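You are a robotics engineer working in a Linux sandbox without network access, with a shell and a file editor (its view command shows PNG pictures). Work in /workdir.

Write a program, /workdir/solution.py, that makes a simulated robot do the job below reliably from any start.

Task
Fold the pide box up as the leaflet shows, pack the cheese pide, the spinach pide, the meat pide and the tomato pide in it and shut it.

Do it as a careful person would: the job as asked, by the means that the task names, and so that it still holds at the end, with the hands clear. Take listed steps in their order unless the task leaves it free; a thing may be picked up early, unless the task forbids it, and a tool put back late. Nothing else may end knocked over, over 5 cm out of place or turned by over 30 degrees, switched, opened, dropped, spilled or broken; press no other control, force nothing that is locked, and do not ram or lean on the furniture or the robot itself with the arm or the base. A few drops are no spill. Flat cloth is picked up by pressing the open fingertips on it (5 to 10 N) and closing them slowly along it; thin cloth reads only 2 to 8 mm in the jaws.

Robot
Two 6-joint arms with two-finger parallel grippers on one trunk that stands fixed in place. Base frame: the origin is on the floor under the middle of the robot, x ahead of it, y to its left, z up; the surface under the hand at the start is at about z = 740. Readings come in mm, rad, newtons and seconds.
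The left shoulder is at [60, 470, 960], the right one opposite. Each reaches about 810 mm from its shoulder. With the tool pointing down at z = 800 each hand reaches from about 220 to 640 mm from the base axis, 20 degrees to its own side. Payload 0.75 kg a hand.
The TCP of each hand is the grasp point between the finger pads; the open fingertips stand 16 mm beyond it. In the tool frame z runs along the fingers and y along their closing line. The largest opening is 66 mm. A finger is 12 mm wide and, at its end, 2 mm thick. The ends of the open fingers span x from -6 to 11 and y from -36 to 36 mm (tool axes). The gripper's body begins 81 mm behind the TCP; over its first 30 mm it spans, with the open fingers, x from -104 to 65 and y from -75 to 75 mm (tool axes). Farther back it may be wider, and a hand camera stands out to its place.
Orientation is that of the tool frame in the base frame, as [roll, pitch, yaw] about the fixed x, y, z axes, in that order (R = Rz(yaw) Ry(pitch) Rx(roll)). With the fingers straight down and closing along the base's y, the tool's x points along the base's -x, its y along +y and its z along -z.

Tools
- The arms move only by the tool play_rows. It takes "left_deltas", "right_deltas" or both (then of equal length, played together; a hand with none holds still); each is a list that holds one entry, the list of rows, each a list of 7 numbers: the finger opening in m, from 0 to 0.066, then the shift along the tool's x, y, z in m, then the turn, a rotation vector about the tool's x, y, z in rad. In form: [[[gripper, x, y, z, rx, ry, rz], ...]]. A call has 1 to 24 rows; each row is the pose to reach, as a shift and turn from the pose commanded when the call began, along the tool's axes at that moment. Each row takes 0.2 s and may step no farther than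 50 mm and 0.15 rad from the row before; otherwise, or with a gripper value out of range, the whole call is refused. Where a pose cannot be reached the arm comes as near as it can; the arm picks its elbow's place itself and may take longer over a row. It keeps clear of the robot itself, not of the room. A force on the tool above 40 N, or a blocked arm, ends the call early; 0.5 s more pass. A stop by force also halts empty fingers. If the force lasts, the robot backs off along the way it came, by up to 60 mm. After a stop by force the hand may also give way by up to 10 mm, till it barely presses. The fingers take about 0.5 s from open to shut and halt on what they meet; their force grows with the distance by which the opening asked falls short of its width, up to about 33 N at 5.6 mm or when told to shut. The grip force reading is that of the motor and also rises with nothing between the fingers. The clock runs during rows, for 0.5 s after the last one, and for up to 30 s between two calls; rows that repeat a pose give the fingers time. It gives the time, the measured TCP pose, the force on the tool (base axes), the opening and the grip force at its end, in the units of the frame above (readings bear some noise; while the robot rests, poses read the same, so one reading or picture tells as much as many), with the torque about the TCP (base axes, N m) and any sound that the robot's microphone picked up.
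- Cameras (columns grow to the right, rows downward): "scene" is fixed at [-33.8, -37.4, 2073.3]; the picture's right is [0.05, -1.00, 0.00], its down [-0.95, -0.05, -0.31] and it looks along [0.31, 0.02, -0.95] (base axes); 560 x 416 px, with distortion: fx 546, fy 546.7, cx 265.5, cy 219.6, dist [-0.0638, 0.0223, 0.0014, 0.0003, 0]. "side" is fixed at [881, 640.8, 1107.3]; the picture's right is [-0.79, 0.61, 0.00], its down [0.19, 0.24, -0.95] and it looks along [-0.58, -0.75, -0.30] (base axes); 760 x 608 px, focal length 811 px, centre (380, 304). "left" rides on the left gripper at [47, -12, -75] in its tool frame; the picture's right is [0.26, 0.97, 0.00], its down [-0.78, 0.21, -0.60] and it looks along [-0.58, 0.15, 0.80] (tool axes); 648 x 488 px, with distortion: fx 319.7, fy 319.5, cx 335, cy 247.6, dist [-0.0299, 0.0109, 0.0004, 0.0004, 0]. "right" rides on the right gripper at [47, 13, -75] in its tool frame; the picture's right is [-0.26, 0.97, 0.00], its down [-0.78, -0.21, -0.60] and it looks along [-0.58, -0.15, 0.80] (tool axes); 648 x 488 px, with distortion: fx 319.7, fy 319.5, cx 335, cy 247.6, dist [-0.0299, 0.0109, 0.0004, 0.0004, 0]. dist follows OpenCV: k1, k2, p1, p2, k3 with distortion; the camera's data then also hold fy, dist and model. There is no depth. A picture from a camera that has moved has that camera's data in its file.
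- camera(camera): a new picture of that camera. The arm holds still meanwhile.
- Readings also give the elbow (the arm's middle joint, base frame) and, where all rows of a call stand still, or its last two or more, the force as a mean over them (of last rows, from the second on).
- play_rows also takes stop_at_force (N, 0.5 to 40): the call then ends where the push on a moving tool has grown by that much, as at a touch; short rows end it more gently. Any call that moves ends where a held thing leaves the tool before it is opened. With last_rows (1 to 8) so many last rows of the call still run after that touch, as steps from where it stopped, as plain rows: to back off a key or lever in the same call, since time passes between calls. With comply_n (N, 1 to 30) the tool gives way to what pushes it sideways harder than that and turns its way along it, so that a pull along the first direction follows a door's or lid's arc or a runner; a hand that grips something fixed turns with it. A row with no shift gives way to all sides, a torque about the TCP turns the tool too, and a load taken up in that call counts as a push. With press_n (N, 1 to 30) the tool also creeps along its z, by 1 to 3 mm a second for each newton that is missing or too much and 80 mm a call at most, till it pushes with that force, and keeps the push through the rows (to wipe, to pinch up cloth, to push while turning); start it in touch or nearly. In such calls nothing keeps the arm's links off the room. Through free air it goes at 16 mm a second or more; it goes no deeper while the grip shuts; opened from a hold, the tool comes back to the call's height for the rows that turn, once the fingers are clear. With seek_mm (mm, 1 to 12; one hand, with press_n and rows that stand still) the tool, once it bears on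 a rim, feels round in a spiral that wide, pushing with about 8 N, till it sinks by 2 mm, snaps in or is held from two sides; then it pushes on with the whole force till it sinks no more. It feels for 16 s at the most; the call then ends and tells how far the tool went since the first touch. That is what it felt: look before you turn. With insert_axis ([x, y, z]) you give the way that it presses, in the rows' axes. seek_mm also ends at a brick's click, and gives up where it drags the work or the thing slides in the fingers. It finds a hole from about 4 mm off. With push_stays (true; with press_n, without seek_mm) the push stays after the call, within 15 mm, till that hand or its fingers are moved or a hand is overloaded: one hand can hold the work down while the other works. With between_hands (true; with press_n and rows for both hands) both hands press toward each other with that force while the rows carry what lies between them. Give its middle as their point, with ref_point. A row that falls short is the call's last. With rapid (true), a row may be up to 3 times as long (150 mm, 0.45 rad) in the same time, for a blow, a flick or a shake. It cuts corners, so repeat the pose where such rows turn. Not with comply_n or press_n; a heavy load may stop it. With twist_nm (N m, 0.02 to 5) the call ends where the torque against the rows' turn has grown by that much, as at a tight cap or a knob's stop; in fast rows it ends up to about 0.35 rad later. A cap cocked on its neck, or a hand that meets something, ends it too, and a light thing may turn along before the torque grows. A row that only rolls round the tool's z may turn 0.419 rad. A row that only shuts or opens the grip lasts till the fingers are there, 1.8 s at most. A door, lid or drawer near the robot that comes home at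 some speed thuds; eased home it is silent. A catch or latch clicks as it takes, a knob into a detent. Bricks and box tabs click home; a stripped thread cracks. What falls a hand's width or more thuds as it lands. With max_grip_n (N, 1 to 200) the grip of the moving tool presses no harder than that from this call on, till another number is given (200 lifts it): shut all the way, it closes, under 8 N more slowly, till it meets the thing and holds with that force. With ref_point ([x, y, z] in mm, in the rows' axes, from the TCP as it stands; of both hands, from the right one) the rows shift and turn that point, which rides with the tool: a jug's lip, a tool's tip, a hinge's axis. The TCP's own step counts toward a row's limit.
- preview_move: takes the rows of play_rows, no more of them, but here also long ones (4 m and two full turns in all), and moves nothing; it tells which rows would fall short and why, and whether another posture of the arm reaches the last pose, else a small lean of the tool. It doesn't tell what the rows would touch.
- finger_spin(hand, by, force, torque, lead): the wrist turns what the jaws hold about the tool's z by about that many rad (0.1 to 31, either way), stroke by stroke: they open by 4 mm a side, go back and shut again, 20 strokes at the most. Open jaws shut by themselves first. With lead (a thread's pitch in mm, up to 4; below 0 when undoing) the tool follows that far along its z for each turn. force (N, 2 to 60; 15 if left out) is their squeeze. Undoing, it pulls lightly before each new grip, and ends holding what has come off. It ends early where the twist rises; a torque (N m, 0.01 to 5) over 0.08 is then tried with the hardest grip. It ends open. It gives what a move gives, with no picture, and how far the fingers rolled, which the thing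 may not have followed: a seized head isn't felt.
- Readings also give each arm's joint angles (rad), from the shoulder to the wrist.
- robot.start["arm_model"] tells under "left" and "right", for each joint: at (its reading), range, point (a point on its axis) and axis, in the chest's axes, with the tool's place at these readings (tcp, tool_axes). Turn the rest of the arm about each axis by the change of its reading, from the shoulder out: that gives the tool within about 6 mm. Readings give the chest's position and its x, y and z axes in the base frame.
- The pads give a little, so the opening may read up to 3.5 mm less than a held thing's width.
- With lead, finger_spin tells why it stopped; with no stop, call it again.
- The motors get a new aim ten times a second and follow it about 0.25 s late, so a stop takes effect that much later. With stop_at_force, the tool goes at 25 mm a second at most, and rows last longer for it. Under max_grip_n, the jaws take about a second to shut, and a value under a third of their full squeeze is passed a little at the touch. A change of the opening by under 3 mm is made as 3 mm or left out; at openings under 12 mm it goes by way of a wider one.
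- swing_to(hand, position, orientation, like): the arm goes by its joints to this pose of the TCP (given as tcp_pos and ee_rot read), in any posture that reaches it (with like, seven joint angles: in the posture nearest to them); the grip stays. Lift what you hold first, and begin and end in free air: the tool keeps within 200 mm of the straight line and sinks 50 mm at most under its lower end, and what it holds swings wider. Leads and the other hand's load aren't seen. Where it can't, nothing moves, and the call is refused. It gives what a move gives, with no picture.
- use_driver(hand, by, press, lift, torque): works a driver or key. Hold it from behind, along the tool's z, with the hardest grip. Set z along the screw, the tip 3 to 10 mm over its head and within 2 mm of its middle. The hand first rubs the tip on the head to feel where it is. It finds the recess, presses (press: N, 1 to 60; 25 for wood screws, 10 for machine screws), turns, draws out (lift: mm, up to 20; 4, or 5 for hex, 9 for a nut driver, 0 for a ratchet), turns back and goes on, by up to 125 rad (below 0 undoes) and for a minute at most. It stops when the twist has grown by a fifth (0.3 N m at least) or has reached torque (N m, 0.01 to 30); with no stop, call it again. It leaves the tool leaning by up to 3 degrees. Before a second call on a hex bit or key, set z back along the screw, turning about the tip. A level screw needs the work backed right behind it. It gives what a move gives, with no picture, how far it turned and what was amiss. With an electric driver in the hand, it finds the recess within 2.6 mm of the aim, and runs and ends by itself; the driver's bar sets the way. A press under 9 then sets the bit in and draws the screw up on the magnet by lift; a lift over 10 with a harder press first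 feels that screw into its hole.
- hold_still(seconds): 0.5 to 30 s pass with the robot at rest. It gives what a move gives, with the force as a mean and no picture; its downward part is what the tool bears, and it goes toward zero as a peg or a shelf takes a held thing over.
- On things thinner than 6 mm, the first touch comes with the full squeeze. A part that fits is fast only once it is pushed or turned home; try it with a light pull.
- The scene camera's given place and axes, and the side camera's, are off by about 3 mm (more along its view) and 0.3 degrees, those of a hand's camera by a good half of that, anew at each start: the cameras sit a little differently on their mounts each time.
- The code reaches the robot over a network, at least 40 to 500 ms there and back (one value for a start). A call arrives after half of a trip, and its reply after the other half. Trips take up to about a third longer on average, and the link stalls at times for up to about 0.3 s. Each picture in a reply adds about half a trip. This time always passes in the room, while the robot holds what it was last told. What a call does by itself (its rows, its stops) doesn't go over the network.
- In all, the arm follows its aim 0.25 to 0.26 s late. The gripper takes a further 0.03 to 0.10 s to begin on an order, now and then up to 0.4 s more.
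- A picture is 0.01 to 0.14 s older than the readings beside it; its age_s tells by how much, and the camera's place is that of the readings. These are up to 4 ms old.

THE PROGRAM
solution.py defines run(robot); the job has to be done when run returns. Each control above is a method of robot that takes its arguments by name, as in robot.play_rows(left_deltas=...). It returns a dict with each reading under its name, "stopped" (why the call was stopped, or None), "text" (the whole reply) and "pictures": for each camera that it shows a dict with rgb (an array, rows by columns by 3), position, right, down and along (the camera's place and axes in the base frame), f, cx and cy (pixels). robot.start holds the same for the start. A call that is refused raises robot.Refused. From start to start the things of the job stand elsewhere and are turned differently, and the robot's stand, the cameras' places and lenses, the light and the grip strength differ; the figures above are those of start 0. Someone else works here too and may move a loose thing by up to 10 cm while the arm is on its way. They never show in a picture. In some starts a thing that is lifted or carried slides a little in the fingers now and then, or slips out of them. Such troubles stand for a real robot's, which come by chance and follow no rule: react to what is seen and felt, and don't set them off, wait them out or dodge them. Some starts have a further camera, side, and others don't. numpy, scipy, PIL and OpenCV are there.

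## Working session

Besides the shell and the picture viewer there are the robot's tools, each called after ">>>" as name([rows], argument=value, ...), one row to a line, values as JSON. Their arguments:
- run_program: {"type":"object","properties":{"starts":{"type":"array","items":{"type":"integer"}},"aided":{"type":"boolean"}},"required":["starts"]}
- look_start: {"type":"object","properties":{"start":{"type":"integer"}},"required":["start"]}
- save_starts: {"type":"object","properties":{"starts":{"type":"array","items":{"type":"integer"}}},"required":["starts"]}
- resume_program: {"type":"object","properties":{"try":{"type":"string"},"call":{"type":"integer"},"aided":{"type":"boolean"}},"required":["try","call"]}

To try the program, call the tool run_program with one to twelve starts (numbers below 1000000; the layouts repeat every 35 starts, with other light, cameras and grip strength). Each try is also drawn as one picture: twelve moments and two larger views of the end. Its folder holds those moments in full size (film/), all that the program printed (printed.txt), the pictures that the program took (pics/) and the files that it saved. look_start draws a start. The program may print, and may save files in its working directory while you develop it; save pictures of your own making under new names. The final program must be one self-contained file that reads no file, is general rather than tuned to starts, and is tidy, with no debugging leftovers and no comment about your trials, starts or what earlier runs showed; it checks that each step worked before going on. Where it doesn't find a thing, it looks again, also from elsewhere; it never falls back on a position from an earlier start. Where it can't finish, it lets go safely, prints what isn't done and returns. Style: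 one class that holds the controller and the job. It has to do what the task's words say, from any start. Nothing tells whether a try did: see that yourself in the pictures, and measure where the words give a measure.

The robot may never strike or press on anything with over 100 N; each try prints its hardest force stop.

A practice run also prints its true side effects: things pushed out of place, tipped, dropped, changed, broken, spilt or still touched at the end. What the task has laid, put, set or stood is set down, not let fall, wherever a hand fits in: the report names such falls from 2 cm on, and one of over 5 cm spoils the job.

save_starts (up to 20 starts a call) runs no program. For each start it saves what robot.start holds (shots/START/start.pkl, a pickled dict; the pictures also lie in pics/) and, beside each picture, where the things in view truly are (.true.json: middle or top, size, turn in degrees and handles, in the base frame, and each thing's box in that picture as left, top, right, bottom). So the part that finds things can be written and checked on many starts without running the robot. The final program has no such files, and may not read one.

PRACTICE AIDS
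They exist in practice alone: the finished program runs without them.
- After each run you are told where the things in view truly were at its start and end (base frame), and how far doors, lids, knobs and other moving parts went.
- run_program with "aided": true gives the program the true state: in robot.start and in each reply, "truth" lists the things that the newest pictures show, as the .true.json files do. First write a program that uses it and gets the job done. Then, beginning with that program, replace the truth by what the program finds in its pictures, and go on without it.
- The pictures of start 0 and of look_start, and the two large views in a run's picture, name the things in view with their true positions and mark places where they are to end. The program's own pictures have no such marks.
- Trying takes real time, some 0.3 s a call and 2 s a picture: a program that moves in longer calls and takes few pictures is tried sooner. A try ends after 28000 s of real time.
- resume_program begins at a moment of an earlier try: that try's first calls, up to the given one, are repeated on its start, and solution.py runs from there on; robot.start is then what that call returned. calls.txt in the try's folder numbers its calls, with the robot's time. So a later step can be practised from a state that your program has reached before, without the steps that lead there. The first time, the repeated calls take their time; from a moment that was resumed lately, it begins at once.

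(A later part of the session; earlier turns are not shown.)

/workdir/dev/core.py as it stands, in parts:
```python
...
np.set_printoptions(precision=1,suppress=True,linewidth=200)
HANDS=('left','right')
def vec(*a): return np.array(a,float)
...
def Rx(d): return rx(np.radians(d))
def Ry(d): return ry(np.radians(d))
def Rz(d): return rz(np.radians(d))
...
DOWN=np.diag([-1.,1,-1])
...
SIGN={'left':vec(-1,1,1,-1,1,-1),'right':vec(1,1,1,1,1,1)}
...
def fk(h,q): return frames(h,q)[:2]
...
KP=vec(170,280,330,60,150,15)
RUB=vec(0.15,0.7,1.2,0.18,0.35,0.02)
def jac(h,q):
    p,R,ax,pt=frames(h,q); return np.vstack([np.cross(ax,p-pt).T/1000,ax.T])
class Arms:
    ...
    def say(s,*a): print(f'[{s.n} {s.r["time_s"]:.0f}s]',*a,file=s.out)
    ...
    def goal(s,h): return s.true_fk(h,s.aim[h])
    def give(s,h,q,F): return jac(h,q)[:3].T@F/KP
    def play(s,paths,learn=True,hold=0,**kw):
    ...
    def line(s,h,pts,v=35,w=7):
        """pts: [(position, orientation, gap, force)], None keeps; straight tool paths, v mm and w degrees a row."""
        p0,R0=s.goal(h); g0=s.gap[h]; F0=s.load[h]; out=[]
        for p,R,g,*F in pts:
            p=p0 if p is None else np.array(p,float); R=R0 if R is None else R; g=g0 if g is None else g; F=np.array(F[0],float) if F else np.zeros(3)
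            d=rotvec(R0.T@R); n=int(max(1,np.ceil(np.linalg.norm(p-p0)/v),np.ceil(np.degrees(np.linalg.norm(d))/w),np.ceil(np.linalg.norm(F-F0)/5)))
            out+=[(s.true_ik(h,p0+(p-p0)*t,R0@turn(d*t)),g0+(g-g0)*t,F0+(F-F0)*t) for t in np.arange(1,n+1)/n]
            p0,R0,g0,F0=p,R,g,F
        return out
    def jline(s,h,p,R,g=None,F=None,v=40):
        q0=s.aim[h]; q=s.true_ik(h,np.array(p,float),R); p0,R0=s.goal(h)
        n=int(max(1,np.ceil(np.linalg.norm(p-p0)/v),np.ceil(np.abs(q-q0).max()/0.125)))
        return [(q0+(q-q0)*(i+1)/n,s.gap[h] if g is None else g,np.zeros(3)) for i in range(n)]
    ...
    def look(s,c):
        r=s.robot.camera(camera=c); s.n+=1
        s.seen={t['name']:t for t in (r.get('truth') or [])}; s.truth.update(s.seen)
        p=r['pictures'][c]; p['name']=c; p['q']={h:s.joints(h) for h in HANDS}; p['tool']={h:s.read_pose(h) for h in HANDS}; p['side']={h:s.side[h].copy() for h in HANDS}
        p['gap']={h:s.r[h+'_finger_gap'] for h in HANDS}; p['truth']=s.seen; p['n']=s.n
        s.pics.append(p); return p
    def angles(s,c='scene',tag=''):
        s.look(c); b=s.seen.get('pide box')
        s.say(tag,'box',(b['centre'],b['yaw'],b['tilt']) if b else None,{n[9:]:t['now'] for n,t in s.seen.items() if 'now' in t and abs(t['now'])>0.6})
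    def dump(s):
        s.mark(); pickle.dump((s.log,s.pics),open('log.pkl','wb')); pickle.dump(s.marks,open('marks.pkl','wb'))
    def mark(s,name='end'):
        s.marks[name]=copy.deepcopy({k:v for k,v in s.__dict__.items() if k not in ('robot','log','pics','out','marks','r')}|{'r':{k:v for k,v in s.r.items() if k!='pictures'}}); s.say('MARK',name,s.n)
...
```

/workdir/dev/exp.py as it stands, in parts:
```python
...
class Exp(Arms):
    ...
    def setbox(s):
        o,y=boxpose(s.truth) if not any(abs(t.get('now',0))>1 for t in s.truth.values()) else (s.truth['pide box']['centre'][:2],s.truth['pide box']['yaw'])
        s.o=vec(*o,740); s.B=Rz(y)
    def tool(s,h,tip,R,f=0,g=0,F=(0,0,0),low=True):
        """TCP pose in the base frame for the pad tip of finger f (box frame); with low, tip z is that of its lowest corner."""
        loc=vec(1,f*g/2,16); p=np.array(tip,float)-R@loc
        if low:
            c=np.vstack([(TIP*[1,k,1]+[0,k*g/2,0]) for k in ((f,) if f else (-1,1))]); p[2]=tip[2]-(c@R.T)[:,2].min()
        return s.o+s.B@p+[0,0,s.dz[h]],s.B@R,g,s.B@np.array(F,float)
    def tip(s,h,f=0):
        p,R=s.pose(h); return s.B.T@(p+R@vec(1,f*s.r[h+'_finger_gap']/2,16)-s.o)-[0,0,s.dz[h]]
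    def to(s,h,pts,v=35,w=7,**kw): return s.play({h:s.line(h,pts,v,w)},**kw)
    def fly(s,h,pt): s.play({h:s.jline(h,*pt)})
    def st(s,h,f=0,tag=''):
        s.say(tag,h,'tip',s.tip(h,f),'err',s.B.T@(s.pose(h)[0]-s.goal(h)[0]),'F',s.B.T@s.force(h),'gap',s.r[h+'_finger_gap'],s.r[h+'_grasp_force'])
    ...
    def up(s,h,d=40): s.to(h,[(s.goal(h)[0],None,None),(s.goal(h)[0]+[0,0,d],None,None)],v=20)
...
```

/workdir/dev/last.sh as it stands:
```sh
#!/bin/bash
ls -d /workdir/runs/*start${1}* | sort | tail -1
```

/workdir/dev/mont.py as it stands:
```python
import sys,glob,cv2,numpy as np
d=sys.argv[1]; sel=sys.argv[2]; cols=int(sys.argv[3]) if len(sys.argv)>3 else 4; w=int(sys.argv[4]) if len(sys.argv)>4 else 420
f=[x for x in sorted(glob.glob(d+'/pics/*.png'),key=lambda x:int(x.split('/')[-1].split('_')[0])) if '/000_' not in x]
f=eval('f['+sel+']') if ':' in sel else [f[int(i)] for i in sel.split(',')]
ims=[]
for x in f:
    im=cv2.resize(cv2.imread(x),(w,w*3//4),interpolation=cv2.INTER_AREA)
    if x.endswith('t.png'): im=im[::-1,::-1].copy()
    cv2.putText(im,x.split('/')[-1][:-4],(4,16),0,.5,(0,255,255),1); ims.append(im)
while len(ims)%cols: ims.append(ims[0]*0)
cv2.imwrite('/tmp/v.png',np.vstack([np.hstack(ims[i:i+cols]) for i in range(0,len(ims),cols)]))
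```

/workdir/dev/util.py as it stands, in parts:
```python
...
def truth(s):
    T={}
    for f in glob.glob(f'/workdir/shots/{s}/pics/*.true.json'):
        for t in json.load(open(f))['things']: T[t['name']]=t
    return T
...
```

View /workdir/start0/pics/000_side.png

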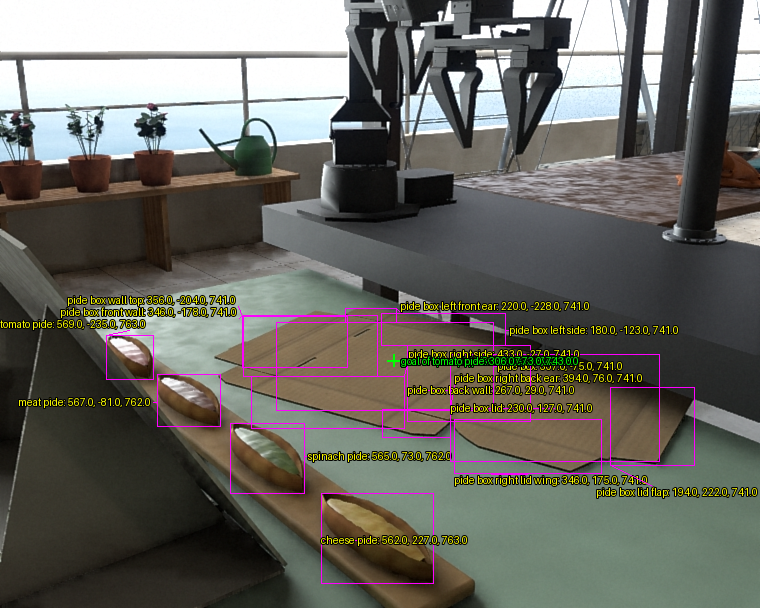

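View /workdir/start0/pics/000_scene.png

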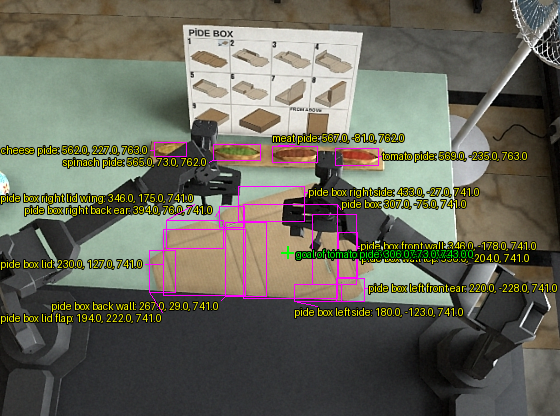

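```bash
cd /workdir; python3 - <<'E'
import re
s=open('dev/core.py').read()
s=s.replace("def give(s,h,q,F): return jac(h,q)[:3].T@F/KP","def give(s,h,q,F): return jac(h,q).T@six(F)/KP")
s=s.replace("def jac(h,q):","def six(F): return np.r_[F,np.zeros(6-len(F))]\ndef jac(h,q):")
s=s.replace("F0=s.load[h]; out=[]","F0=six(s.load[h]); out=[]").replace("F=np.array(F[0],float) if F else np.zeros(3)","F=six(F[0]) if F else np.zeros(6)")
open('dev/core.py','w').write(s)
s=open('dev/exp.py').read()
s=s.replace("return s.o+s.B@p+[0,0,s.dz[h]],s.B@R,g,s.B@np.array(F,float)\n    def tip","F=s.B@np.array(F,float)\n        return s.o+s.B@p+[0,0,s.dz[h]],s.B@R,g,np.r_[F,np.cross(s.B@R@loc/1000,F)]\n    def tip")
open('dev/exp.py','w').write(s)
E
cat > solution.py <<'E'
import sys; sys.path.insert(0,'/workdir/dev')
from exp import *
def run(robot):
    a=Exp(robot,resume=('015_start25','dragged'))
    try:
        L,Rr='left','right'; h=Rr
        a.up(h,50); a.angles('scene'); a.setbox(); a.say(a.o,a.B[:,0],a.dz,a.goal(L)[0],a.goal(h)[0])
        R0=Rz(90)@DOWN   # tool y = -X : inner finger f=+1
        def R(phi,lam=12): return Ry(-phi)@Rx(lam)@R0
        Y=-45; A=100.; f=1
        a.fly(h,a.tool(h,[A,Y,45],R(-2),f,66))
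        a.to(h,[a.tool(h,[A,Y,12],R(-2),f,66)],v=12); a.st(h,f); a.look(h)
        a.to(h,[a.tool(h,[A,Y,3],R(-2),f,66),a.tool(h,[A,Y,3],R(-2),f,66,(0,0,-22))],v=4,learn=False); a.st(h,f,'pressed'); a.st(h,-f); a.angles(h)
        a.mark('pressed')
        def pt(al,sq=6,F=22,r=48.1):
            ex,ez=111.5+r*np.cos(np.radians(al))+.7*np.sin(np.radians(al)),1.45+r*np.sin(np.radians(al))-.7*np.cos(np.radians(al))
            return a.tool(h,[A,Y,3],R(np.degrees(np.arctan2(ez-3,ex-A))),f,np.hypot(ex-A,ez-3)-sq,(0,0,-F))
        a.to(h,[pt(0,0),pt(0,3),pt(0,6),pt(0,6)],learn=False); a.st(h,f,'squeezed'); a.st(h,-f); a.angles(h)
        for al in (6,14,25,38,50):
            a.to(h,[pt(al)],w=3,learn=False); a.st(h,f,al); a.angles(h)
        a.to(h,[pt(50,2),pt(50,-2),pt(50,-6)],learn=False); a.st(h,f,'released'); a.angles(h)
    finally: a.dump()
E
```

```text
(no output)
```

>>> resume_program(try="015_start25", call=17, aided=true)

```text
start 25: the program ran to its end; ended at 47 s after 21 calls; force stops 0; side effects: pide box is still touched; picture: runs/021_start25/film.png
truly, at the start (base frame, mm): pide box middle [354.0, -22.0, 741.0], turned 13.0 degrees; cheese pide middle [562.0, -204.0, 763.0], turned 90.0 degrees; pide box inside top [353.0, -21.0, 743.0], turned 13.0 degrees; spinach pide middle [569.0, -50.0, 762.0], turned 85.0 degrees; meat pide middle [576.0, 103.0, 762.0], turned 89.0 degrees; tomato pide middle [584.0, 257.0, 763.0], turned 84.0 degrees; pide box wall top middle [385.0, -157.0, 741.0], turned to -0.0 degrees (shut 90.0, open 0.0); pide box inner wall middle [392.0, -183.0, 741.0], turned to -0.0 degrees (shut 90.0, open 0.0); pide box front wall middle [379.0, -130.0, 741.0], turned to -0.0 degrees (shut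 90.0, open 0.0); pide box left front ear middle [248.0, -163.0, 741.0], turned to -0.0 degrees (shut 90.0, open 0.0); pide box right front ear middle [511.0, -101.0, 741.0], turned to -0.0 degrees (shut 90.0, open 0.0); pide box left side middle [222.0, -53.0, 741.0], turned to 0.0 degrees (shut 90.0, open 0.0); pide box back wall middle [328.0, 86.0, 741.0], turned to -0.0 degrees (shut 90.0, open 0.0); pide box right side middle [486.0, 9.0, 741.0], turned to 0.0 degrees (shut 90.0, open 0.0); pide box lid middle [304.0, 188.0, 741.0], turned to 0.0 degrees (shut 90.0, open 0.0); pide box right back ear middle [460.0, 116.0, 741.0], turned to 0.0 degrees (shut 90.0, open 0.0)
truly, at the end (base frame, mm): pide box middle [316.0, 38.0, 741.0], turned 6.0 degrees; cheese pide middle [562.0, -204.0, 763.0], turned 90.0 degrees; pide box inside top [316.0, 40.0, 743.0], turned 6.0 degrees; spinach pide middle [569.0, -50.0, 762.0], turned 85.0 degrees; meat pide middle [576.0, 103.0, 762.0], turned 89.0 degrees; tomato pide middle [584.0, 257.0, 763.0], turned 84.0 degrees; pide box right side middle [451.0, 53.0, 742.0], turned to 0.1 degrees (shut 90.0, open 0.0); pide box right front ear middle [464.0, -58.0, 742.0], turned to 0.0 degrees (shut 90.0, open 0.0); pide box lid middle [292.0, 253.0, 742.0], turned to -0.0 degrees (shut 90.0, open 0.0); pide box front wall middle [329.0, -72.0, 742.0], turned to 0.0 degrees (shut 90.0, open 0.0); pide board middle [573.0, 26.0, 746.0], turned 87.0 degrees; pide box back wall middle [304.0, 148.0, 742.0], turned to 0.0 degrees (shut 90.0, open 0.0); pide box wall top middle [332.0, -99.0, 742.0], turned to 0.0 degrees (shut 90.0, open 0.0); pide box lid flap middle [281.0, 354.0, 742.0], turned to 0.2 degrees (shut 90.0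, open 0.0); pide box right lid wing middle [417.0, 270.0, 742.0], turned to 0.2 degrees (shut 90.0, open 0.0); pide box inner wall middle [335.0, -126.0, 742.0], turned to -0.0 degrees (shut 90.0, open 0.0)
truly, parts that move: pide box wall top turns from 90 (shut) to 0 (open) degrees: -0 at the start, -0 to -0 on the way, 0 at the end; pide box inner wall turns from 90 (shut) to 0 (open) degrees: -0 at the start, -0 to -0 on the way, -0 at the end; pide box front wall turns from 90 (shut) to 0 (open) degrees: -0 at the start, -0 to 0.1 on the way, 0 at the end; pide box left front ear turns from 90 (shut) to 0 (open) degrees: -0 at the start, -0 to -0 on the way, 0 at the end; pide box right front ear turns from 90 (shut) to 0 (open) degrees: -0 at the start, -0 to -0 on the way, 0 at the end; pide box left side turns from 90 (shut) to 0 (open) degrees: 0 at the start, 0 to 0.2 on the way, 0.2 at the end; pide box back wall turns from 90 (shut) to 0 (open) degrees: -0 at the start, -0 to -0 on the way, 0 at the end; pide box right side turns from 90 (shut) to 0 (open) degrees: 0 at the start, 0 to 6.2 on the way, 0.1 at the end
```

```bash
cd /workdir; d=$(dev/last.sh 25); cat $d/out.txt; python3 dev/mont.py $d 1: 3 480
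```

```text
[19 27s]  box ([319.0, 40.0, 741.0], 7.0, 0) {}
[19 27s] [323.03  33.29 740.  ] [0.99 0.1  0.  ] {'left': np.float64(1.4778901241681979), 'right': np.float64(-2.799674499737307)} [299.59 248.73 840.48] [312.56   1.07 806.2 ]
[21 30s]  right tip [ 99.31 -45.01  10.58] err [-0.63  0.03 -2.57] F [-2.75 -2.75 -0.42] gap 66.0 0.0
[23 33s] pressed right tip [100.6  -44.04   3.86] err [ 0.42  0.64 -0.06] F [ 5.78  7.06 20.6 ] gap 65.8 0.1
[23 33s]  right tip [166.37 -44.48   1.82] err [ 0.42  0.64 -0.06] F [ 5.78  7.06 20.6 ] gap 65.8 0.1
[24 33s]  box ([319.0, 40.0, 741.0], 7.0, 0) {}
[24 33s] MARK pressed 24
[25 35s] squeezed right tip [100.36 -44.62   4.27] err [1.32 0.37 0.5 ] F [ 4.69  5.75 10.08] gap 55.9 4.6
[25 35s]  right tip [156.24 -44.54   2.79] err [1.32 0.37 0.5 ] F [ 4.69  5.75 10.08] gap 55.9 4.6
[26 35s]  box ([319.0, 40.0, 741.0], 7.0, 0) {'right side': 0.8}
[27 37s] 6 right tip [100.09 -44.75   4.36] err [1.18 0.23 0.34] F [ 7.93  6.16 11.4 ] gap 55.7 4.6
[28 37s]  box ([318.0, 40.0, 741.0], 7.0, 0) {'right side': 6.2}
[29 38s] 14 right tip [ 99.26 -45.59   4.38] err [-0.71 -0.51  0.1 ] F [ 6.09  5.72 12.39] gap 53.1 0.1
[30 38s]  box ([318.0, 39.0, 741.0], 7.0, 0) {}
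[31 40s] 25 right tip [ 99.25 -45.46   4.77] err [-0.62 -0.5   0.27] F [ 6.35  7.   10.67] gap 52.4 0.0
[32 40s]  box ([318.0, 39.0, 741.0], 7.0, 0) {}
[33 42s] 38 right tip [ 98.88 -46.21   4.82] err [-0.4  -1.21  0.4 ] F [ 6.64  5.59 12.63] gap 52.2 0.0
[34 42s]  box ([317.0, 38.0, 741.0], 7.0, 0) {}
[35 44s] 50 right tip [ 99.39 -46.19   5.7 ] err [-1.23 -1.15  0.09] F [ 3.8   3.02 11.95] gap 46.9 0.1
[36 44s]  box ([317.0, 38.0, 741.0], 7.0, 0) {}
[37 46s] released right tip [ 98.3  -46.63   5.43] err [-1.99 -1.46  0.08] F [-5.49 -5.99 19.24] gap 59.8 0.0
[38 46s]  box ([316.0, 38.0, 741.0], 6.0, 0) {}
[38 46s] MARK end 38
```

View /tmp/v.png

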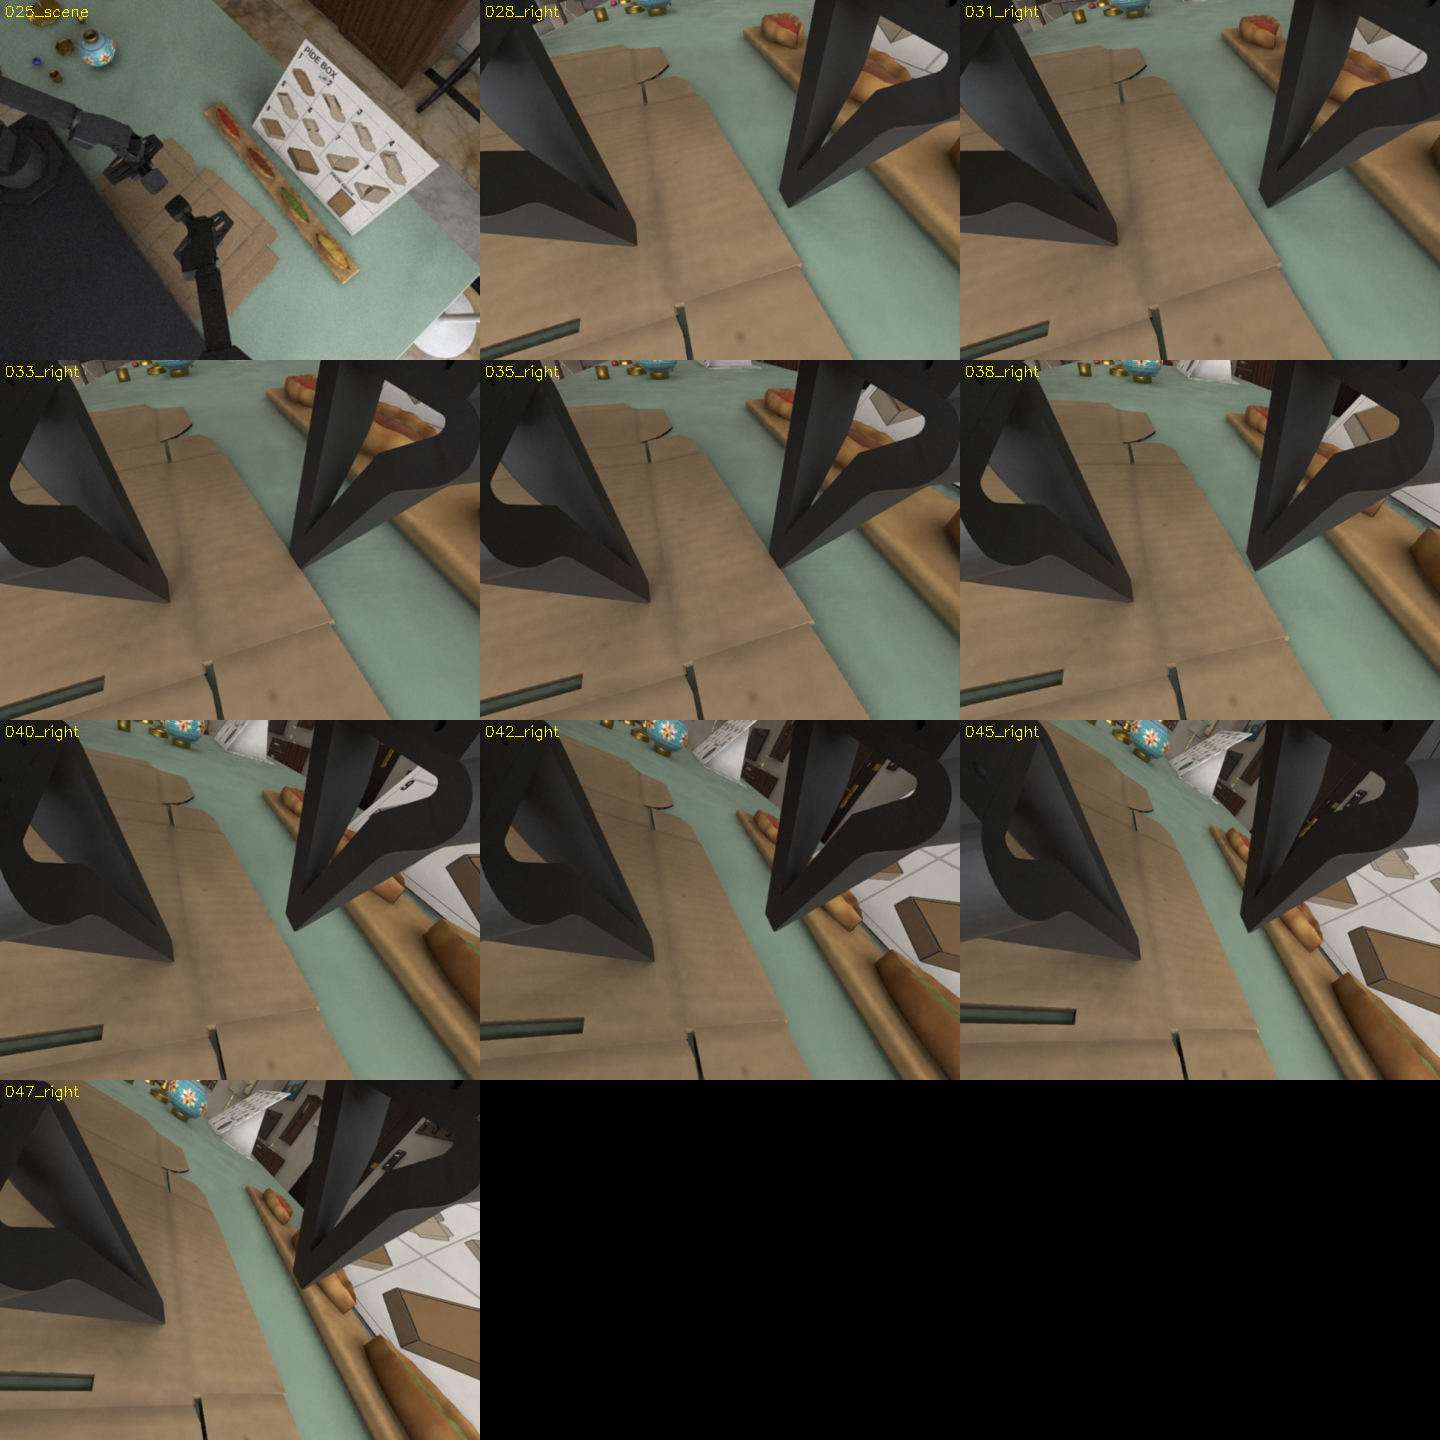

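```bash
cd /workdir; cat > solution.py <<'E'
import sys; sys.path.insert(0,'/workdir/dev')
from exp import *
def run(robot):
    a=Exp(robot,resume=('015_start25','dragged'))
    try:
        L,Rr='left','right'; h=Rr
        a.up(h,50); a.o=vec(319,40,740); a.B=Rz(7); a.dz[h]=-1.5
        R0=Rz(90)@DOWN   # tool y = -X : inner finger f=+1
        def R(phi,lam=3): return Ry(-phi)@Rx(lam)@R0
        Y=-55; A=100.; f=1
        a.fly(h,a.tool(h,[164,Y,45],R(-10),-f,66))
        a.to(h,[a.tool(h,[164,Y,12],R(-10),-f,66)],v=12); a.st(h,-f)
        for F in (4,8,15,22,30):
            a.to(h,[a.tool(h,[164,Y,0],R(-10),-f,66,(0,0,-F))],v=4,learn=False); a.st(h,-f,F)
        a.look(h)
        for phi in (-6,-5,-4,-3):
            a.to(h,[a.tool(h,[164,Y,0],R(phi),-f,66,(0,0,-30))],v=4,learn=False); a.st(h,-f,phi); a.say('    inner',a.tip(h,f),'torque',a.B.T@a.r[h+'_torque']*10)
        a.angles(h)
        a.mark('pressed')
        def pt(al,sq=8,F=28,r=48.1):
            ex,ez=111.5+r*np.cos(np.radians(al))+2*np.sin(np.radians(al)),1.45+r*np.sin(np.radians(al))-2*np.cos(np.radians(al))
            return a.tool(h,[A,Y,3],R(np.degrees(np.arctan2(ez-3,ex-A))),f,np.hypot(ex-A,ez-3)-sq,(0,0,-F))
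        a.to(h,[a.tool(h,[162,Y,0],R(-3),-f,g,(0,0,-30)) for g in (60,56,52,52)],learn=False); a.st(h,f,'squeezed'); a.st(h,-f); a.angles(h)
        for al in (4,8,12,16,22,30,40,50):
            a.to(h,[pt(al)],w=3,learn=False); a.st(h,f,al); a.say('    outer',a.tip(h,-f),'torque',a.B.T@a.r[h+'_torque']*10); a.angles(h)
            if a.truth['pide box right side']['now']<2: return
        a.to(h,[pt(50,2),pt(50,-2),pt(50,-6)],learn=False); a.st(h,f,'released'); a.angles(h)
    finally: a.dump()
E
```

```text
(no output)
```

>>> resume_program(try="015_start25", call=17, aided=true)

```text
start 25: the program crashed; ended at 27 s after 1 calls; force stops 0; side effects: none; picture: runs/022_start25/film.png
truly, at the start (base frame, mm): pide box middle [354.0, -22.0, 741.0], turned 13.0 degrees; cheese pide middle [562.0, -204.0, 763.0], turned 90.0 degrees; pide box inside top [353.0, -21.0, 743.0], turned 13.0 degrees; spinach pide middle [569.0, -50.0, 762.0], turned 85.0 degrees; meat pide middle [576.0, 103.0, 762.0], turned 89.0 degrees; tomato pide middle [584.0, 257.0, 763.0], turned 84.0 degrees; pide box wall top middle [385.0, -157.0, 741.0], turned to -0.0 degrees (shut 90.0, open 0.0); pide box inner wall middle [392.0, -183.0, 741.0], turned to -0.0 degrees (shut 90.0, open 0.0); pide box front wall middle [379.0, -130.0, 741.0], turned to -0.0 degrees (shut 90.0, open 0.0); pide box left front ear middle [248.0, -163.0, 741.0], turned to -0.0 degrees (shut 90.0, open 0.0); pide box right front ear middle [511.0, -101.0, 741.0], turned to -0.0 degrees (shut 90.0, open 0.0); pide box left side middle [222.0, -53.0, 741.0], turned to 0.0 degrees (shut 90.0, open 0.0); pide box back wall middle [328.0, 86.0, 741.0], turned to -0.0 degrees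 (shut 90.0, open 0.0); pide box right side middle [486.0, 9.0, 741.0], turned to 0.0 degrees (shut 90.0, open 0.0); pide box lid middle [304.0, 188.0, 741.0], turned to 0.0 degrees (shut 90.0, open 0.0); pide box right back ear middle [460.0, 116.0, 741.0], turned to 0.0 degrees (shut 90.0, open 0.0)
truly, at the end (base frame, mm): pide box middle [320.0, 40.0, 741.0], turned 7.0 degrees; cheese pide middle [562.0, -204.0, 763.0], turned 90.0 degrees; pide box inside top [319.0, 42.0, 743.0], turned 7.0 degrees; spinach pide middle [569.0, -50.0, 762.0], turned 85.0 degrees; meat pide middle [576.0, 103.0, 762.0], turned 89.0 degrees; tomato pide middle [584.0, 257.0, 763.0], turned 84.0 degrees; pide box lid middle [293.0, 255.0, 741.0], turned to -0.0 degrees (shut 90.0, open 0.0); pide box front wall middle [333.0, -70.0, 742.0], turned to 0.0 degrees (shut 90.0, open 0.0); pide box wall top middle [336.0, -97.0, 742.0], turned to 0.0 degrees (shut 90.0, open 0.0); pide box back wall middle [306.0, 150.0, 741.0], turned to 0.0 degrees (shut 90.0, open 0.0); pide box lid flap middle [281.0, 355.0, 742.0], turned to 0.2 degrees (shut 90.0, open 0.0); pide box inner wall middle [340.0, -124.0, 742.0], turned to 0.0 degrees (shut 90.0, open 0.0); pide box left side middle [185.0, 24.0, 742.0], turned to 0.2 degrees (shut 90.0, open 0.0); pide box right lid wing middle [418.0, 273.0, 742.0], turned to 0.2 degrees (shut 90.0, open 0.0); pide box left front ear middle [199.0, -88.0, 742.0], turned to 0.0 degrees (shut 90.0, open 0.0); pide box left lid wing middle [168.0, 243.0, 742.0], turned to 0.2 degrees (shut 90.0, open 0.0)
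truly, parts that move: pide box wall top turns from 90 (shut) to 0 (open) degrees: -0 at the start, -0 to -0 on the way, 0 at the end; pide box inner wall turns from 90 (shut) to 0 (open) degrees: -0 at the start, -0 to -0 on the way, 0 at the end; pide box front wall turns from 90 (shut) to 0 (open) degrees: -0 at the start, -0 to -0 on the way, 0 at the end; pide box left front ear turns from 90 (shut) to 0 (open) degrees: -0 at the start, -0 to -0 on the way, 0 at the end; pide box right front ear turns from 90 (shut) to 0 (open) degrees: -0 at the start, -0 to -0 on the way, -0 at the end; pide box left side turns from 90 (shut) to 0 (open) degrees: 0 at the start, 0 to 0.2 on the way, 0.2 at the end; pide box back wall turns from 90 (shut) to 0 (open) degrees: -0 at the start, -0 to -0 on the way, 0 at the end; pide box right side turns from 90 (shut) to 0 (open) degrees: 0 at the start, 0 to 0.2 on the way, 0.2 at the end
Traceback (most recent call last):
  File "solution.py", line 11, in run
    a.fly(h,a.tool(h,[164,Y,45],R(-10),-f,66))
    ~~~~~^^^^^^^^^^^^^^^^^^^^^^^^^^^^^^^^^^^^^
  File "/workdir/dev/exp.py", line 24, in fly
    def fly(s,h,pt): s.play({h:s.jline(h,*pt)})
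                               ~~~~~~~^^^^^^^
  File "/workdir/dev/core.py", line 122, in jline
    q0=s.aim[h]; q=s.true_ik(h,np.array(p,float),R); p0,R0=s.goal(h)
                   ~~~~~~~~~^^^^^^^^^^^^^^^^^^^^^^^
  File "/workdir/dev/core.py", line 61, in true_ik
    if q is None: raise ValueError(f'{h} cannot reach {p}')
                  ^^^^^^^^^^^^^^^^^^^^^^^^^^^^^^^^^^^^^^^^^
ValueError: right cannot reach [458.97   1.94 805.54]
```

```bash
cd /workdir; d=$(dev/last.sh 25); cat $d/out.txt
```

```text
[18 27s] MARK end 18
```

```bash
cd /workdir; sed -i 's/lam=3/lam=14/; s/Y=-55/Y=-66/; s/R(-10)/R(-8)/g' solution.py; cat > dev/dry.py <<'E'
"""Runs solution.py against an ideal robot, to catch unreachable poses and typos."""
import sys,runpy,os,numpy as np,collections
sys.path.insert(0,'/workdir/dev'); import core,exp
os.makedirs('/tmp/dry',exist_ok=True); os.chdir('/tmp/dry')
from scipy.spatial.transform import Rotation as Rot
worst={}
def play(s,paths,learn=True,hold=0,**kw):
    for h,p in paths.items():
        for q,g,F in p:
            c=q+s.give(h,q,F)
            if c[2]<.5 or q[2]<.5 or abs(q[3])>3 or abs(q[5])>3 or q[4]>2.15 or q[4]<.15 or q[1]>1.2: worst[(s.n,h)]=np.round(q,2)
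        s.aim[h],s.gap[h],s.load[h]=p[-1]; q=s.aim[h]; P,R=core.fk(h,q); j=q*core.SIGN[h]
        s.r[h+'_joint angles']=[j[0],j[1],0,*j[2:]]; s.r[h+'_tcp_pos']=P; s.r[h+'_ee_rot']=Rot.from_matrix(R).as_euler('xyz'); s.r[h+'_finger_gap']=s.gap[h]
    s.n+=1; s.r['time_s']+=.9+.2*max(len(p) for p in paths.values()); return True
core.Arms.play=play; core.Arms.look=lambda s,c:None; core.Arms.angles=lambda s,c='',tag='':None; core.Arms.dump=lambda s:print('time',s.r['time_s'],'calls',s.n)
core.DRY.append(1)
class Rb: start={}
runpy.run_path('/workdir/solution.py')['run'](Rb())
np.set_printoptions(precision=2)
for k,v in worst.items(): print(k,v)
E
python3 - <<'E'
s=open('/workdir/dev/core.py').read()
s=s.replace("HANDS=('left','right')","HANDS=('left','right'); DRY=[]")
s=s.replace("    def dump(s):","    def now(s,n): return 45 if DRY else s.truth['pide box '+n]['now']\n    def dump(s):")
open('/workdir/dev/core.py','w').write(s)
s=open('/workdir/solution.py').read()
s=s.replace("a.truth['pide box right side']['now']","a.now('right side')")
open('/workdir/solution.py','w').write(s)
E
python3 dev/dry.py
```

```text
time 55.29999999999999 calls 39
(20, 'right') [ 0.78  1.22  0.53  0.27  1.32 -0.94]
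(21, 'right') [ 0.78  1.22  0.53  0.27  1.32 -0.94]
(22, 'right') [ 0.78  1.22  0.53  0.27  1.32 -0.94]
(23, 'right') [ 0.78  1.22  0.53  0.27  1.32 -0.94]
(24, 'right') [ 0.78  1.22  0.53  0.27  1.32 -0.94]
```

```bash
cd /workdir; sed -i 's/lam=14/lam=20/; s/Y=-66/Y=-68/; s/R(-8)/R(-7)/g' solution.py; python3 dev/dry.py
```

```text
time 54.899999999999984 calls 39
(37, 'right') [ 0.96  0.75  1.63 -1.32  0.15  0.38]
(38, 'right') [ 0.95  0.75  1.61 -1.22  0.15  0.28]
```

>>> resume_program(try="015_start25", call=17, aided=true)

```text
start 25: the program ran to its end; ended at 44 s after 18 calls; force stops 0; side effects: pide box is still touched; pide box right side is still touched; picture: runs/023_start25/film.png
truly, at the start (base frame, mm): pide box middle [354.0, -22.0, 741.0], turned 13.0 degrees; cheese pide middle [562.0, -204.0, 763.0], turned 90.0 degrees; pide box inside top [353.0, -21.0, 743.0], turned 13.0 degrees; spinach pide middle [569.0, -50.0, 762.0], turned 85.0 degrees; meat pide middle [576.0, 103.0, 762.0], turned 89.0 degrees; tomato pide middle [584.0, 257.0, 763.0], turned 84.0 degrees; pide box wall top middle [385.0, -157.0, 741.0], turned to -0.0 degrees (shut 90.0, open 0.0); pide box inner wall middle [392.0, -183.0, 741.0], turned to -0.0 degrees (shut 90.0, open 0.0); pide box front wall middle [379.0, -130.0, 741.0], turned to -0.0 degrees (shut 90.0, open 0.0); pide box left front ear middle [248.0, -163.0, 741.0], turned to -0.0 degrees (shut 90.0, open 0.0); pide box right front ear middle [511.0, -101.0, 741.0], turned to -0.0 degrees (shut 90.0, open 0.0); pide box left side middle [222.0, -53.0, 741.0], turned to 0.0 degrees (shut 90.0, open 0.0); pide box back wall middle [328.0, 86.0, 741.0], turned to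 -0.0 degrees (shut 90.0, open 0.0); pide box right side middle [486.0, 9.0, 741.0], turned to 0.0 degrees (shut 90.0, open 0.0); pide box lid middle [304.0, 188.0, 741.0], turned to 0.0 degrees (shut 90.0, open 0.0); pide box right back ear middle [460.0, 116.0, 741.0], turned to 0.0 degrees (shut 90.0, open 0.0)
truly, at the end (base frame, mm): pide box middle [316.0, 38.0, 742.0], turned 6.0 degrees; cheese pide middle [562.0, -204.0, 763.0], turned 90.0 degrees; pide box inside top [316.0, 39.0, 743.0], turned 6.0 degrees; spinach pide middle [569.0, -50.0, 762.0], turned 85.0 degrees; meat pide middle [576.0, 103.0, 762.0], turned 89.0 degrees; tomato pide middle [584.0, 257.0, 763.0], turned 84.0 degrees; pide box right front ear middle [463.0, -59.0, 742.0], turned to 0.0 degrees (shut 90.0, open 0.0); pide box right side middle [451.0, 52.0, 742.0], turned to 0.5 degrees (shut 90.0, open 0.0); pide box lid middle [292.0, 253.0, 742.0], turned to -0.0 degrees (shut 90.0, open 0.0); pide board middle [573.0, 26.0, 746.0], turned 87.0 degrees; pide box front wall middle [328.0, -73.0, 742.0], turned to 0.0 degrees (shut 90.0, open 0.0); pide box back wall middle [304.0, 148.0, 742.0], turned to 0.0 degrees (shut 90.0, open 0.0); pide box lid flap middle [281.0, 353.0, 742.0], turned to 0.2 degrees (shut 90.0, open 0.0); pide box wall top middle [331.0, -100.0, 742.0], turned to 0.0 degrees (shut 90.0, open 0.0); pide box right lid wing middle [417.0, 269.0, 742.0], turned to 0.2 degrees (shut 90.0, open 0.0); pide box inner wall middle [334.0, -126.0, 742.0], turned to 0.0 degrees (shut 90.0, open 0.0)
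truly, parts that move: pide box wall top turns from 90 (shut) to 0 (open) degrees: -0 at the start, -0 to -0 on the way, 0 at the end; pide box inner wall turns from 90 (shut) to 0 (open) degrees: -0 at the start, -0 to -0 on the way, 0 at the end; pide box front wall turns from 90 (shut) to 0 (open) degrees: -0 at the start, -0 to -0 on the way, 0 at the end; pide box left front ear turns from 90 (shut) to 0 (open) degrees: -0 at the start, -0 to -0 on the way, 0 at the end; pide box right front ear turns from 90 (shut) to 0 (open) degrees: -0 at the start, -0 to -0 on the way, 0 at the end; pide box left side turns from 90 (shut) to 0 (open) degrees: 0 at the start, 0 to 0.2 on the way, 0.2 at the end; pide box back wall turns from 90 (shut) to 0 (open) degrees: -0 at the start, -0 to -0 on the way, 0 at the end; pide box right side turns from 90 (shut) to 0 (open) degrees: 0 at the start, 0 to 0.5 on the way, 0.5 at the end
```

```bash
cd /workdir; d=$(dev/last.sh 25); cat $d/out.txt
```

```text
[20 30s]  right tip [163.15 -69.3   11.  ] err [-0.72 -1.13 -2.63] F [-5.75 -4.26 -0.25] gap 66.0 0.0
[21 32s] 4 right tip [165.29 -67.9    1.84] err [ 1.42  0.16 -0.24] F [2.56 1.33 4.44] gap 65.5 0.1
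[22 32s] 8 right tip [165.41 -67.82   1.58] err [ 1.43  0.26 -0.43] F [ 5.4   3.3  11.68] gap 65.8 0.1
[23 34s] 15 right tip [165.3  -67.81   1.54] err [ 1.2   0.08 -0.53] F [12.03  7.46 14.69] gap 66.0 0.1
[24 35s] 22 right tip [165.23 -67.93   1.39] err [ 1.1  -0.11 -0.74] F [ 3.19  3.56 16.84] gap 66.0 0.0
[25 36s] 30 right tip [165.86 -67.67   1.01] err [ 1.72  0.11 -1.14] F [15.46 11.72 26.27] gap 66.0 0.0
[27 37s] -6 right tip [165.24 -67.82   1.77] err [ 1.08 -0.07 -0.41] F [15.49 12.96 13.27] gap 66.0 0.2
[27 37s]     inner [ 99.53 -68.39   7.99] torque [ 0.59 -4.2   3.1 ]
[28 38s] -5 right tip [164.75 -67.76   1.39] err [ 0.58  0.08 -0.77] F [14.4  11.66 12.97] gap 66.0 0.1
[28 38s]     inner [ 98.94 -68.23   6.42] torque [ 0.54 -4.6   2.6 ]
[29 39s] -4 right tip [164.62 -67.85   1.44] err [ 0.52 -0.02 -0.6 ] F [15.73 13.09 13.61] gap 66.0 0.0
[29 39s]     inner [ 98.75 -68.4    5.51] torque [ 0.48 -4.29  2.8 ]
[30 40s] -3 right tip [164.41 -68.46   1.68] err [ 0.31 -0.62 -0.34] F [13.09 10.72 14.06] gap 66.0 0.2
[30 40s]     inner [ 98.48 -68.91   4.61] torque [ 0.21 -4.06  3.2 ]
[31 40s]  box ([319.0, 40.0, 741.0], 7.0, 0) {}
[31 40s] MARK pressed 31
[32 42s] squeezed right tip [108.84 -69.7    4.09] err [-1.36 -1.54 -0.58] F [ 0.93  0.39 25.17] gap 51.5 0.1
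[32 42s]  right tip [160.24 -69.71   0.96] err [-1.36 -1.54 -0.58] F [ 0.93  0.39 25.17] gap 51.5 0.1
[33 42s]  box ([320.0, 40.0, 742.0], 7.0, 0) {}
[34 44s] 4 right tip [103.8  -72.73   3.92] err [ 3.59 -4.38 -0.44] F [10.05  5.43 15.38] gap 51.5 0.1
[34 44s]     outer [155.3  -72.31   4.37] torque [ 0.85  3.62 -0.8 ]
[35 44s]  box ([316.0, 38.0, 742.0], 6.0, 0) {}
[35 44s] MARK end 35
```

```bash
cd /workdir; cat > solution.py <<'E'
import sys; sys.path.insert(0,'/workdir/dev')
from exp import *
def run(robot):
    a=Exp(robot)
    try:
        L,Rr='left','right'; h=Rr; E='left front ear'
        def R(phi,lam=8): return Rx(-phi)@Ry(lam)@DOWN
        X=-129; A=-81.; f=1
        a.play({L:a.jline(L,*a.tool(L,[0,150,120],Rx(-25)@DOWN)),h:a.jline(h,*a.tool(h,[X,A,80],R(-7),f,66))})
        a.to(h,[a.tool(h,[X,A,20],R(-7),f,66)],v=20); a.st(h,f)
        a.to(h,[a.tool(h,[X,A-65,8],R(-7),-f,66)],v=20); a.st(h,-f); a.angles(h); a.mark('above')
        a.to(h,[a.tool(h,[X,A-65,0],R(-7),-f,66,(0,0,-14))],v=4,learn=False); a.st(h,-f,'outer'); zo=a.tip(h,-f)[2]
        a.to(h,[a.tool(h,[X,A,3],R(1),f,66,(0,0,-14))],w=3,learn=False); a.st(h,f,'inner'); zi=a.tip(h,f)[2]
        a.dz[h]+=zi-3
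        def gapz(): return (a.tip(h,-f)[2]-zo)-(a.tip(h,f)[2]-zi)
        a.say('outer above table',gapz()); phi=1-np.degrees((gapz()-.5)/65)
        a.to(h,[a.tool(h,[X,A,3],R(phi),f,66,(0,0,-20))],w=3,learn=False); a.st(h,f,'level'); a.say('phi',phi,'outer above table',gapz()); a.angles(h)
        a.mark('pressed'); d=phi+np.degrees(2.5/62)
        def pt(al,sq=5,F=20,r=59.5):
            ex,ez=83.1+r*np.cos(np.radians(al))+np.sin(np.radians(al)),1.45+r*np.sin(np.radians(al))-np.cos(np.radians(al))
            return a.tool(h,[X,A,3],R(d+np.degrees(np.arctan2(ez-3,ex+A))),f,np.hypot(ex+A,ez-3)-sq,(0,0,-F))
        a.to(h,[pt(0,0),pt(0,3),pt(0,5),pt(0,5)],learn=False); a.st(h,f,'squeezed'); a.say('outer above table',gapz()); a.angles(h)
        for al in (5,12,20,30,40):
            a.to(h,[pt(al)],w=3,learn=False); a.st(h,f,al); a.angles(h)
            if a.now(E)<2: return
        a.to(h,[pt(40,2),pt(40,-1),pt(40,-4)],learn=False); a.st(h,f,'released'); a.angles(h)
    finally: a.dump()
E
python3 - <<'E'
s=open('/workdir/dev/dry.py').read()
s=s.replace("class Rb: start={}","import pickle,util\nS=int(sys.argv[1]) if len(sys.argv)>1 else 25\nclass Rb: start=pickle.load(open(f'/workdir/shots/{S}/start.pkl','rb'))|{'truth':list(util.truth(S).values())}\nif len(sys.argv)>2: Rb.start={}")
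open('/workdir/dev/dry.py','w').write(s)
E
grep -n "def truth" -A8 dev/util.py; python3 dev/dry.py
```

```text
29:def truth(s):
30-    T={}
31-    for f in glob.glob(f'/workdir/shots/{s}/pics/*.true.json'):
32-        for t in json.load(open(f))['things']: T[t['name']]=t
33-    return T
34-LOC={'right back ear':(135.5,110.5),'left back ear':(-135.5,110.5),'right lid wing':(125.5,219.7),'left lid wing':(-125.5,219.7),'back wall':(0,110.8),'lid':(0,216.3),'right side':(135.6,0),'left side':(-135.6,0),'front wall':(0,-110.6),'lid flap':(0,317.6),'left front ear':(-135.5,-112.4),'right front ear':(135.5,-112.4),'wall top':(0,-138.2),'inner wall':(0,-165)}
35-def boxpose(T):
36-    A=[(0,0)];B=[T['pide box']['centre'][:2]]
37-    for n,l in LOC.items():
time 20.5 calls 13
```

>>> run_program(starts=[25], aided=true)

```text
start 25: the program ran to its end; ended at 23 s after 22 calls; force stops 0; side effects: pide box left side is still touched; picture: runs/024_start25/film.png
truly, at the start (base frame, mm): pide box middle [354.0, -22.0, 741.0], turned 13.0 degrees; cheese pide middle [562.0, -204.0, 763.0], turned 90.0 degrees; pide box inside top [353.0, -21.0, 743.0], turned 13.0 degrees; spinach pide middle [569.0, -50.0, 762.0], turned 85.0 degrees; meat pide middle [576.0, 103.0, 762.0], turned 89.0 degrees; tomato pide middle [584.0, 257.0, 763.0], turned 84.0 degrees; pide box wall top middle [385.0, -157.0, 741.0], turned to -0.0 degrees (shut 90.0, open 0.0); pide box inner wall middle [392.0, -183.0, 741.0], turned to -0.0 degrees (shut 90.0, open 0.0); pide box front wall middle [379.0, -130.0, 741.0], turned to -0.0 degrees (shut 90.0, open 0.0); pide box left front ear middle [248.0, -163.0, 741.0], turned to -0.0 degrees (shut 90.0, open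 0.0); pide box right front ear middle [511.0, -101.0, 741.0], turned to -0.0 degrees (shut 90.0, open 0.0); pide box left side middle [222.0, -53.0, 741.0], turned to 0.0 degrees (shut 90.0, open 0.0); pide box back wall middle [328.0, 86.0, 741.0], turned to -0.0 degrees (shut 90.0, open 0.0); pide box right side middle [486.0, 9.0, 741.0], turned to 0.0 degrees (shut 90.0, open 0.0); pide box lid middle [304.0, 188.0, 741.0], turned to 0.0 degrees (shut 90.0, open 0.0); pide box right back ear middle [460.0, 116.0, 741.0], turned to 0.0 degrees (shut 90.0, open 0.0)
truly, at the end (base frame, mm): pide box middle [354.0, -22.0, 742.0], turned 13.0 degrees; cheese pide middle [562.0, -204.0, 763.0], turned 90.0 degrees; pide box inside top [353.0, -21.0, 743.0], turned 13.0 degrees; spinach pide middle [569.0, -50.0, 762.0], turned 85.0 degrees; meat pide middle [576.0, 103.0, 762.0], turned 89.0 degrees; tomato pide middle [584.0, 257.0, 763.0], turned 84.0 degrees; pide box left front ear middle [248.0, -162.0, 749.0], turned to 15.9 degrees (shut 90.0, open 0.0); pide box left side middle [222.0, -54.0, 741.0], turned to -0.0 degrees (shut 90.0, open 0.0); pide box front wall middle [380.0, -130.0, 742.0], turned to 0.1 degrees (shut 90.0, open 0.0); pide box wall top middle [386.0, -157.0, 742.0], turned to -0.0 degrees (shut 90.0, open 0.0); pide box back wall middle [328.0, 85.0, 742.0], turned to -0.1 degrees (shut 90.0, open 0.0); pide box lid middle [303.0, 188.0, 742.0], turned to 0.0 degrees (shut 90.0, open 0.0); pide box inner wall middle [392.0, -183.0, 742.0], turned to -0.0 degrees (shut 90.0, open 0.0); pide box left lid wing middle [180.0, 162.0, 742.0], turned to 0.0 degrees (shut 90.0, open 0.0); pide box right lid wing middle [425.0, 220.0, 742.0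], turned to -0.0 degrees (shut 90.0, open 0.0); pide box left back ear middle [196.0, 53.0, 742.0], turned to -0.0 degrees (shut 90.0, open 0.0)
truly, parts that move: pide box wall top turns from 90 (shut) to 0 (open) degrees: -0 at the start, -0 to -0 on the way, -0 at the end; pide box inner wall turns from 90 (shut) to 0 (open) degrees: -0 at the start, -0 to -0 on the way, -0 at the end; pide box front wall turns from 90 (shut) to 0 (open) degrees: -0 at the start, -0 to 0.1 on the way, 0.1 at the end; pide box left front ear turns from 90 (shut) to 0 (open) degrees: -0 at the start, -0 to 39.7 on the way, 15.9 at the end; pide box right front ear turns from 90 (shut) to 0 (open) degrees: -0 at the start, -0 to -0 on the way, -0 at the end; pide box left side turns from 90 (shut) to 0 (open) degrees: 0 at the start, -0.1 to 0 on the way, -0 at the end; pide box back wall turns from 90 (shut) to 0 (open) degrees: -0 at the start, -0.1 to -0 on the way, -0.1 at the end; pide box right side turns from 90 (shut) to 0 (open) degrees: 0 at the start, 0 to 0 on the way, 0 at the end
```

```bash
cd /workdir; d=$(dev/last.sh 25); cat $d/out.txt
```

```text
[2 4s]  right tip [-130.64  -82.01   18.29] err [-1.53 -0.97 -2.3 ] F [ 1.3   0.59 -1.58] gap 66.0 0.1
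[3 5s]  right tip [-129.47 -147.22    7.62] err [-0.42 -1.15 -1.37] F [-1.06 -1.96 -1.68] gap 66.0 0.1
[4 5s]  box ([354.0, -22.0, 741.0], 13.0, 0) {}
[4 5s] MARK above 4
[5 7s] outer right tip [-130.04 -148.28   -0.99] err [-1.03 -2.12 -2.12] F [-1.01 -1.17 11.95] gap 66.0 0.1
[6 8s] inner right tip [-130.37  -82.97    1.29] err [-1.3  -1.89 -2.29] F [-3.33 -1.7  11.08] gap 66.0 0.1
[6 8s] outer above table 3.738112715809166
[7 9s] level right tip [-130.55  -82.99    2.9 ] err [-1.2  -1.84 -0.52] F [1.16 3.9  9.67] gap 66.0 0.0
[7 9s] phi -1.854310649284772 outer above table 0.6944282998439348
[8 9s]  box ([354.0, -22.0, 742.0], 13.0, 0) {}
[8 9s] MARK pressed 8
[9 11s] squeezed right tip [-130.37  -84.41    2.88] err [-1.16 -4.24 -0.52] F [-4.71 -5.36 22.04] gap 58.7 5.1
[9 11s] outer above table 1.0310402361427577
[10 11s]  box ([354.0, -23.0, 742.0], 13.0, 0) {}
[11 13s] 5 right tip [-130.35  -84.45    2.94] err [-1.11 -4.3  -0.43] F [-3.97 -6.14 20.63] gap 58.7 4.9
[12 13s]  box ([354.0, -23.0, 742.0], 14.0, 0) {'left front ear': 5.4}
[13 14s] 12 right tip [-130.26  -84.48    2.92] err [-1.14 -4.35 -0.67] F [-4.09 -4.48 19.77] gap 58.4 4.5
[14 14s]  box ([354.0, -23.0, 742.0], 14.0, 0) {'left front ear': 11.9}
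[15 16s] 20 right tip [-130.72  -84.53    3.18] err [-1.45 -4.36 -0.46] F [-4.11 -5.39 19.86] gap 58.2 4.1
[16 16s]  box ([354.0, -23.0, 742.0], 14.0, 0) {'left front ear': 19.6}
[17 18s] 30 right tip [-131.07  -84.25    3.38] err [-1.68 -3.96 -0.2 ] F [-4.17 -6.47 21.8 ] gap 58.0 3.4
[18 18s]  box ([354.0, -23.0, 742.0], 14.0, 0) {'left front ear': 29.7}
[19 21s] 40 right tip [-130.95  -84.02    3.86] err [-1.64 -3.54  0.23] F [-5.94 -8.11 22.53] gap 57.5 7.1
[20 21s]  box ([354.0, -23.0, 742.0], 14.0, 0) {'left front ear': 39.7}
[21 22s] released right tip [-130.9   -83.77    3.74] err [-1.68 -1.78 -1.31] F [ 0.02  0.74 12.49] gap 62.1 0.1
[22 22s]  box ([354.0, -23.0, 742.0], 13.0, 0) {'left front ear': 15.9}
[22 22s] MARK end 22
```

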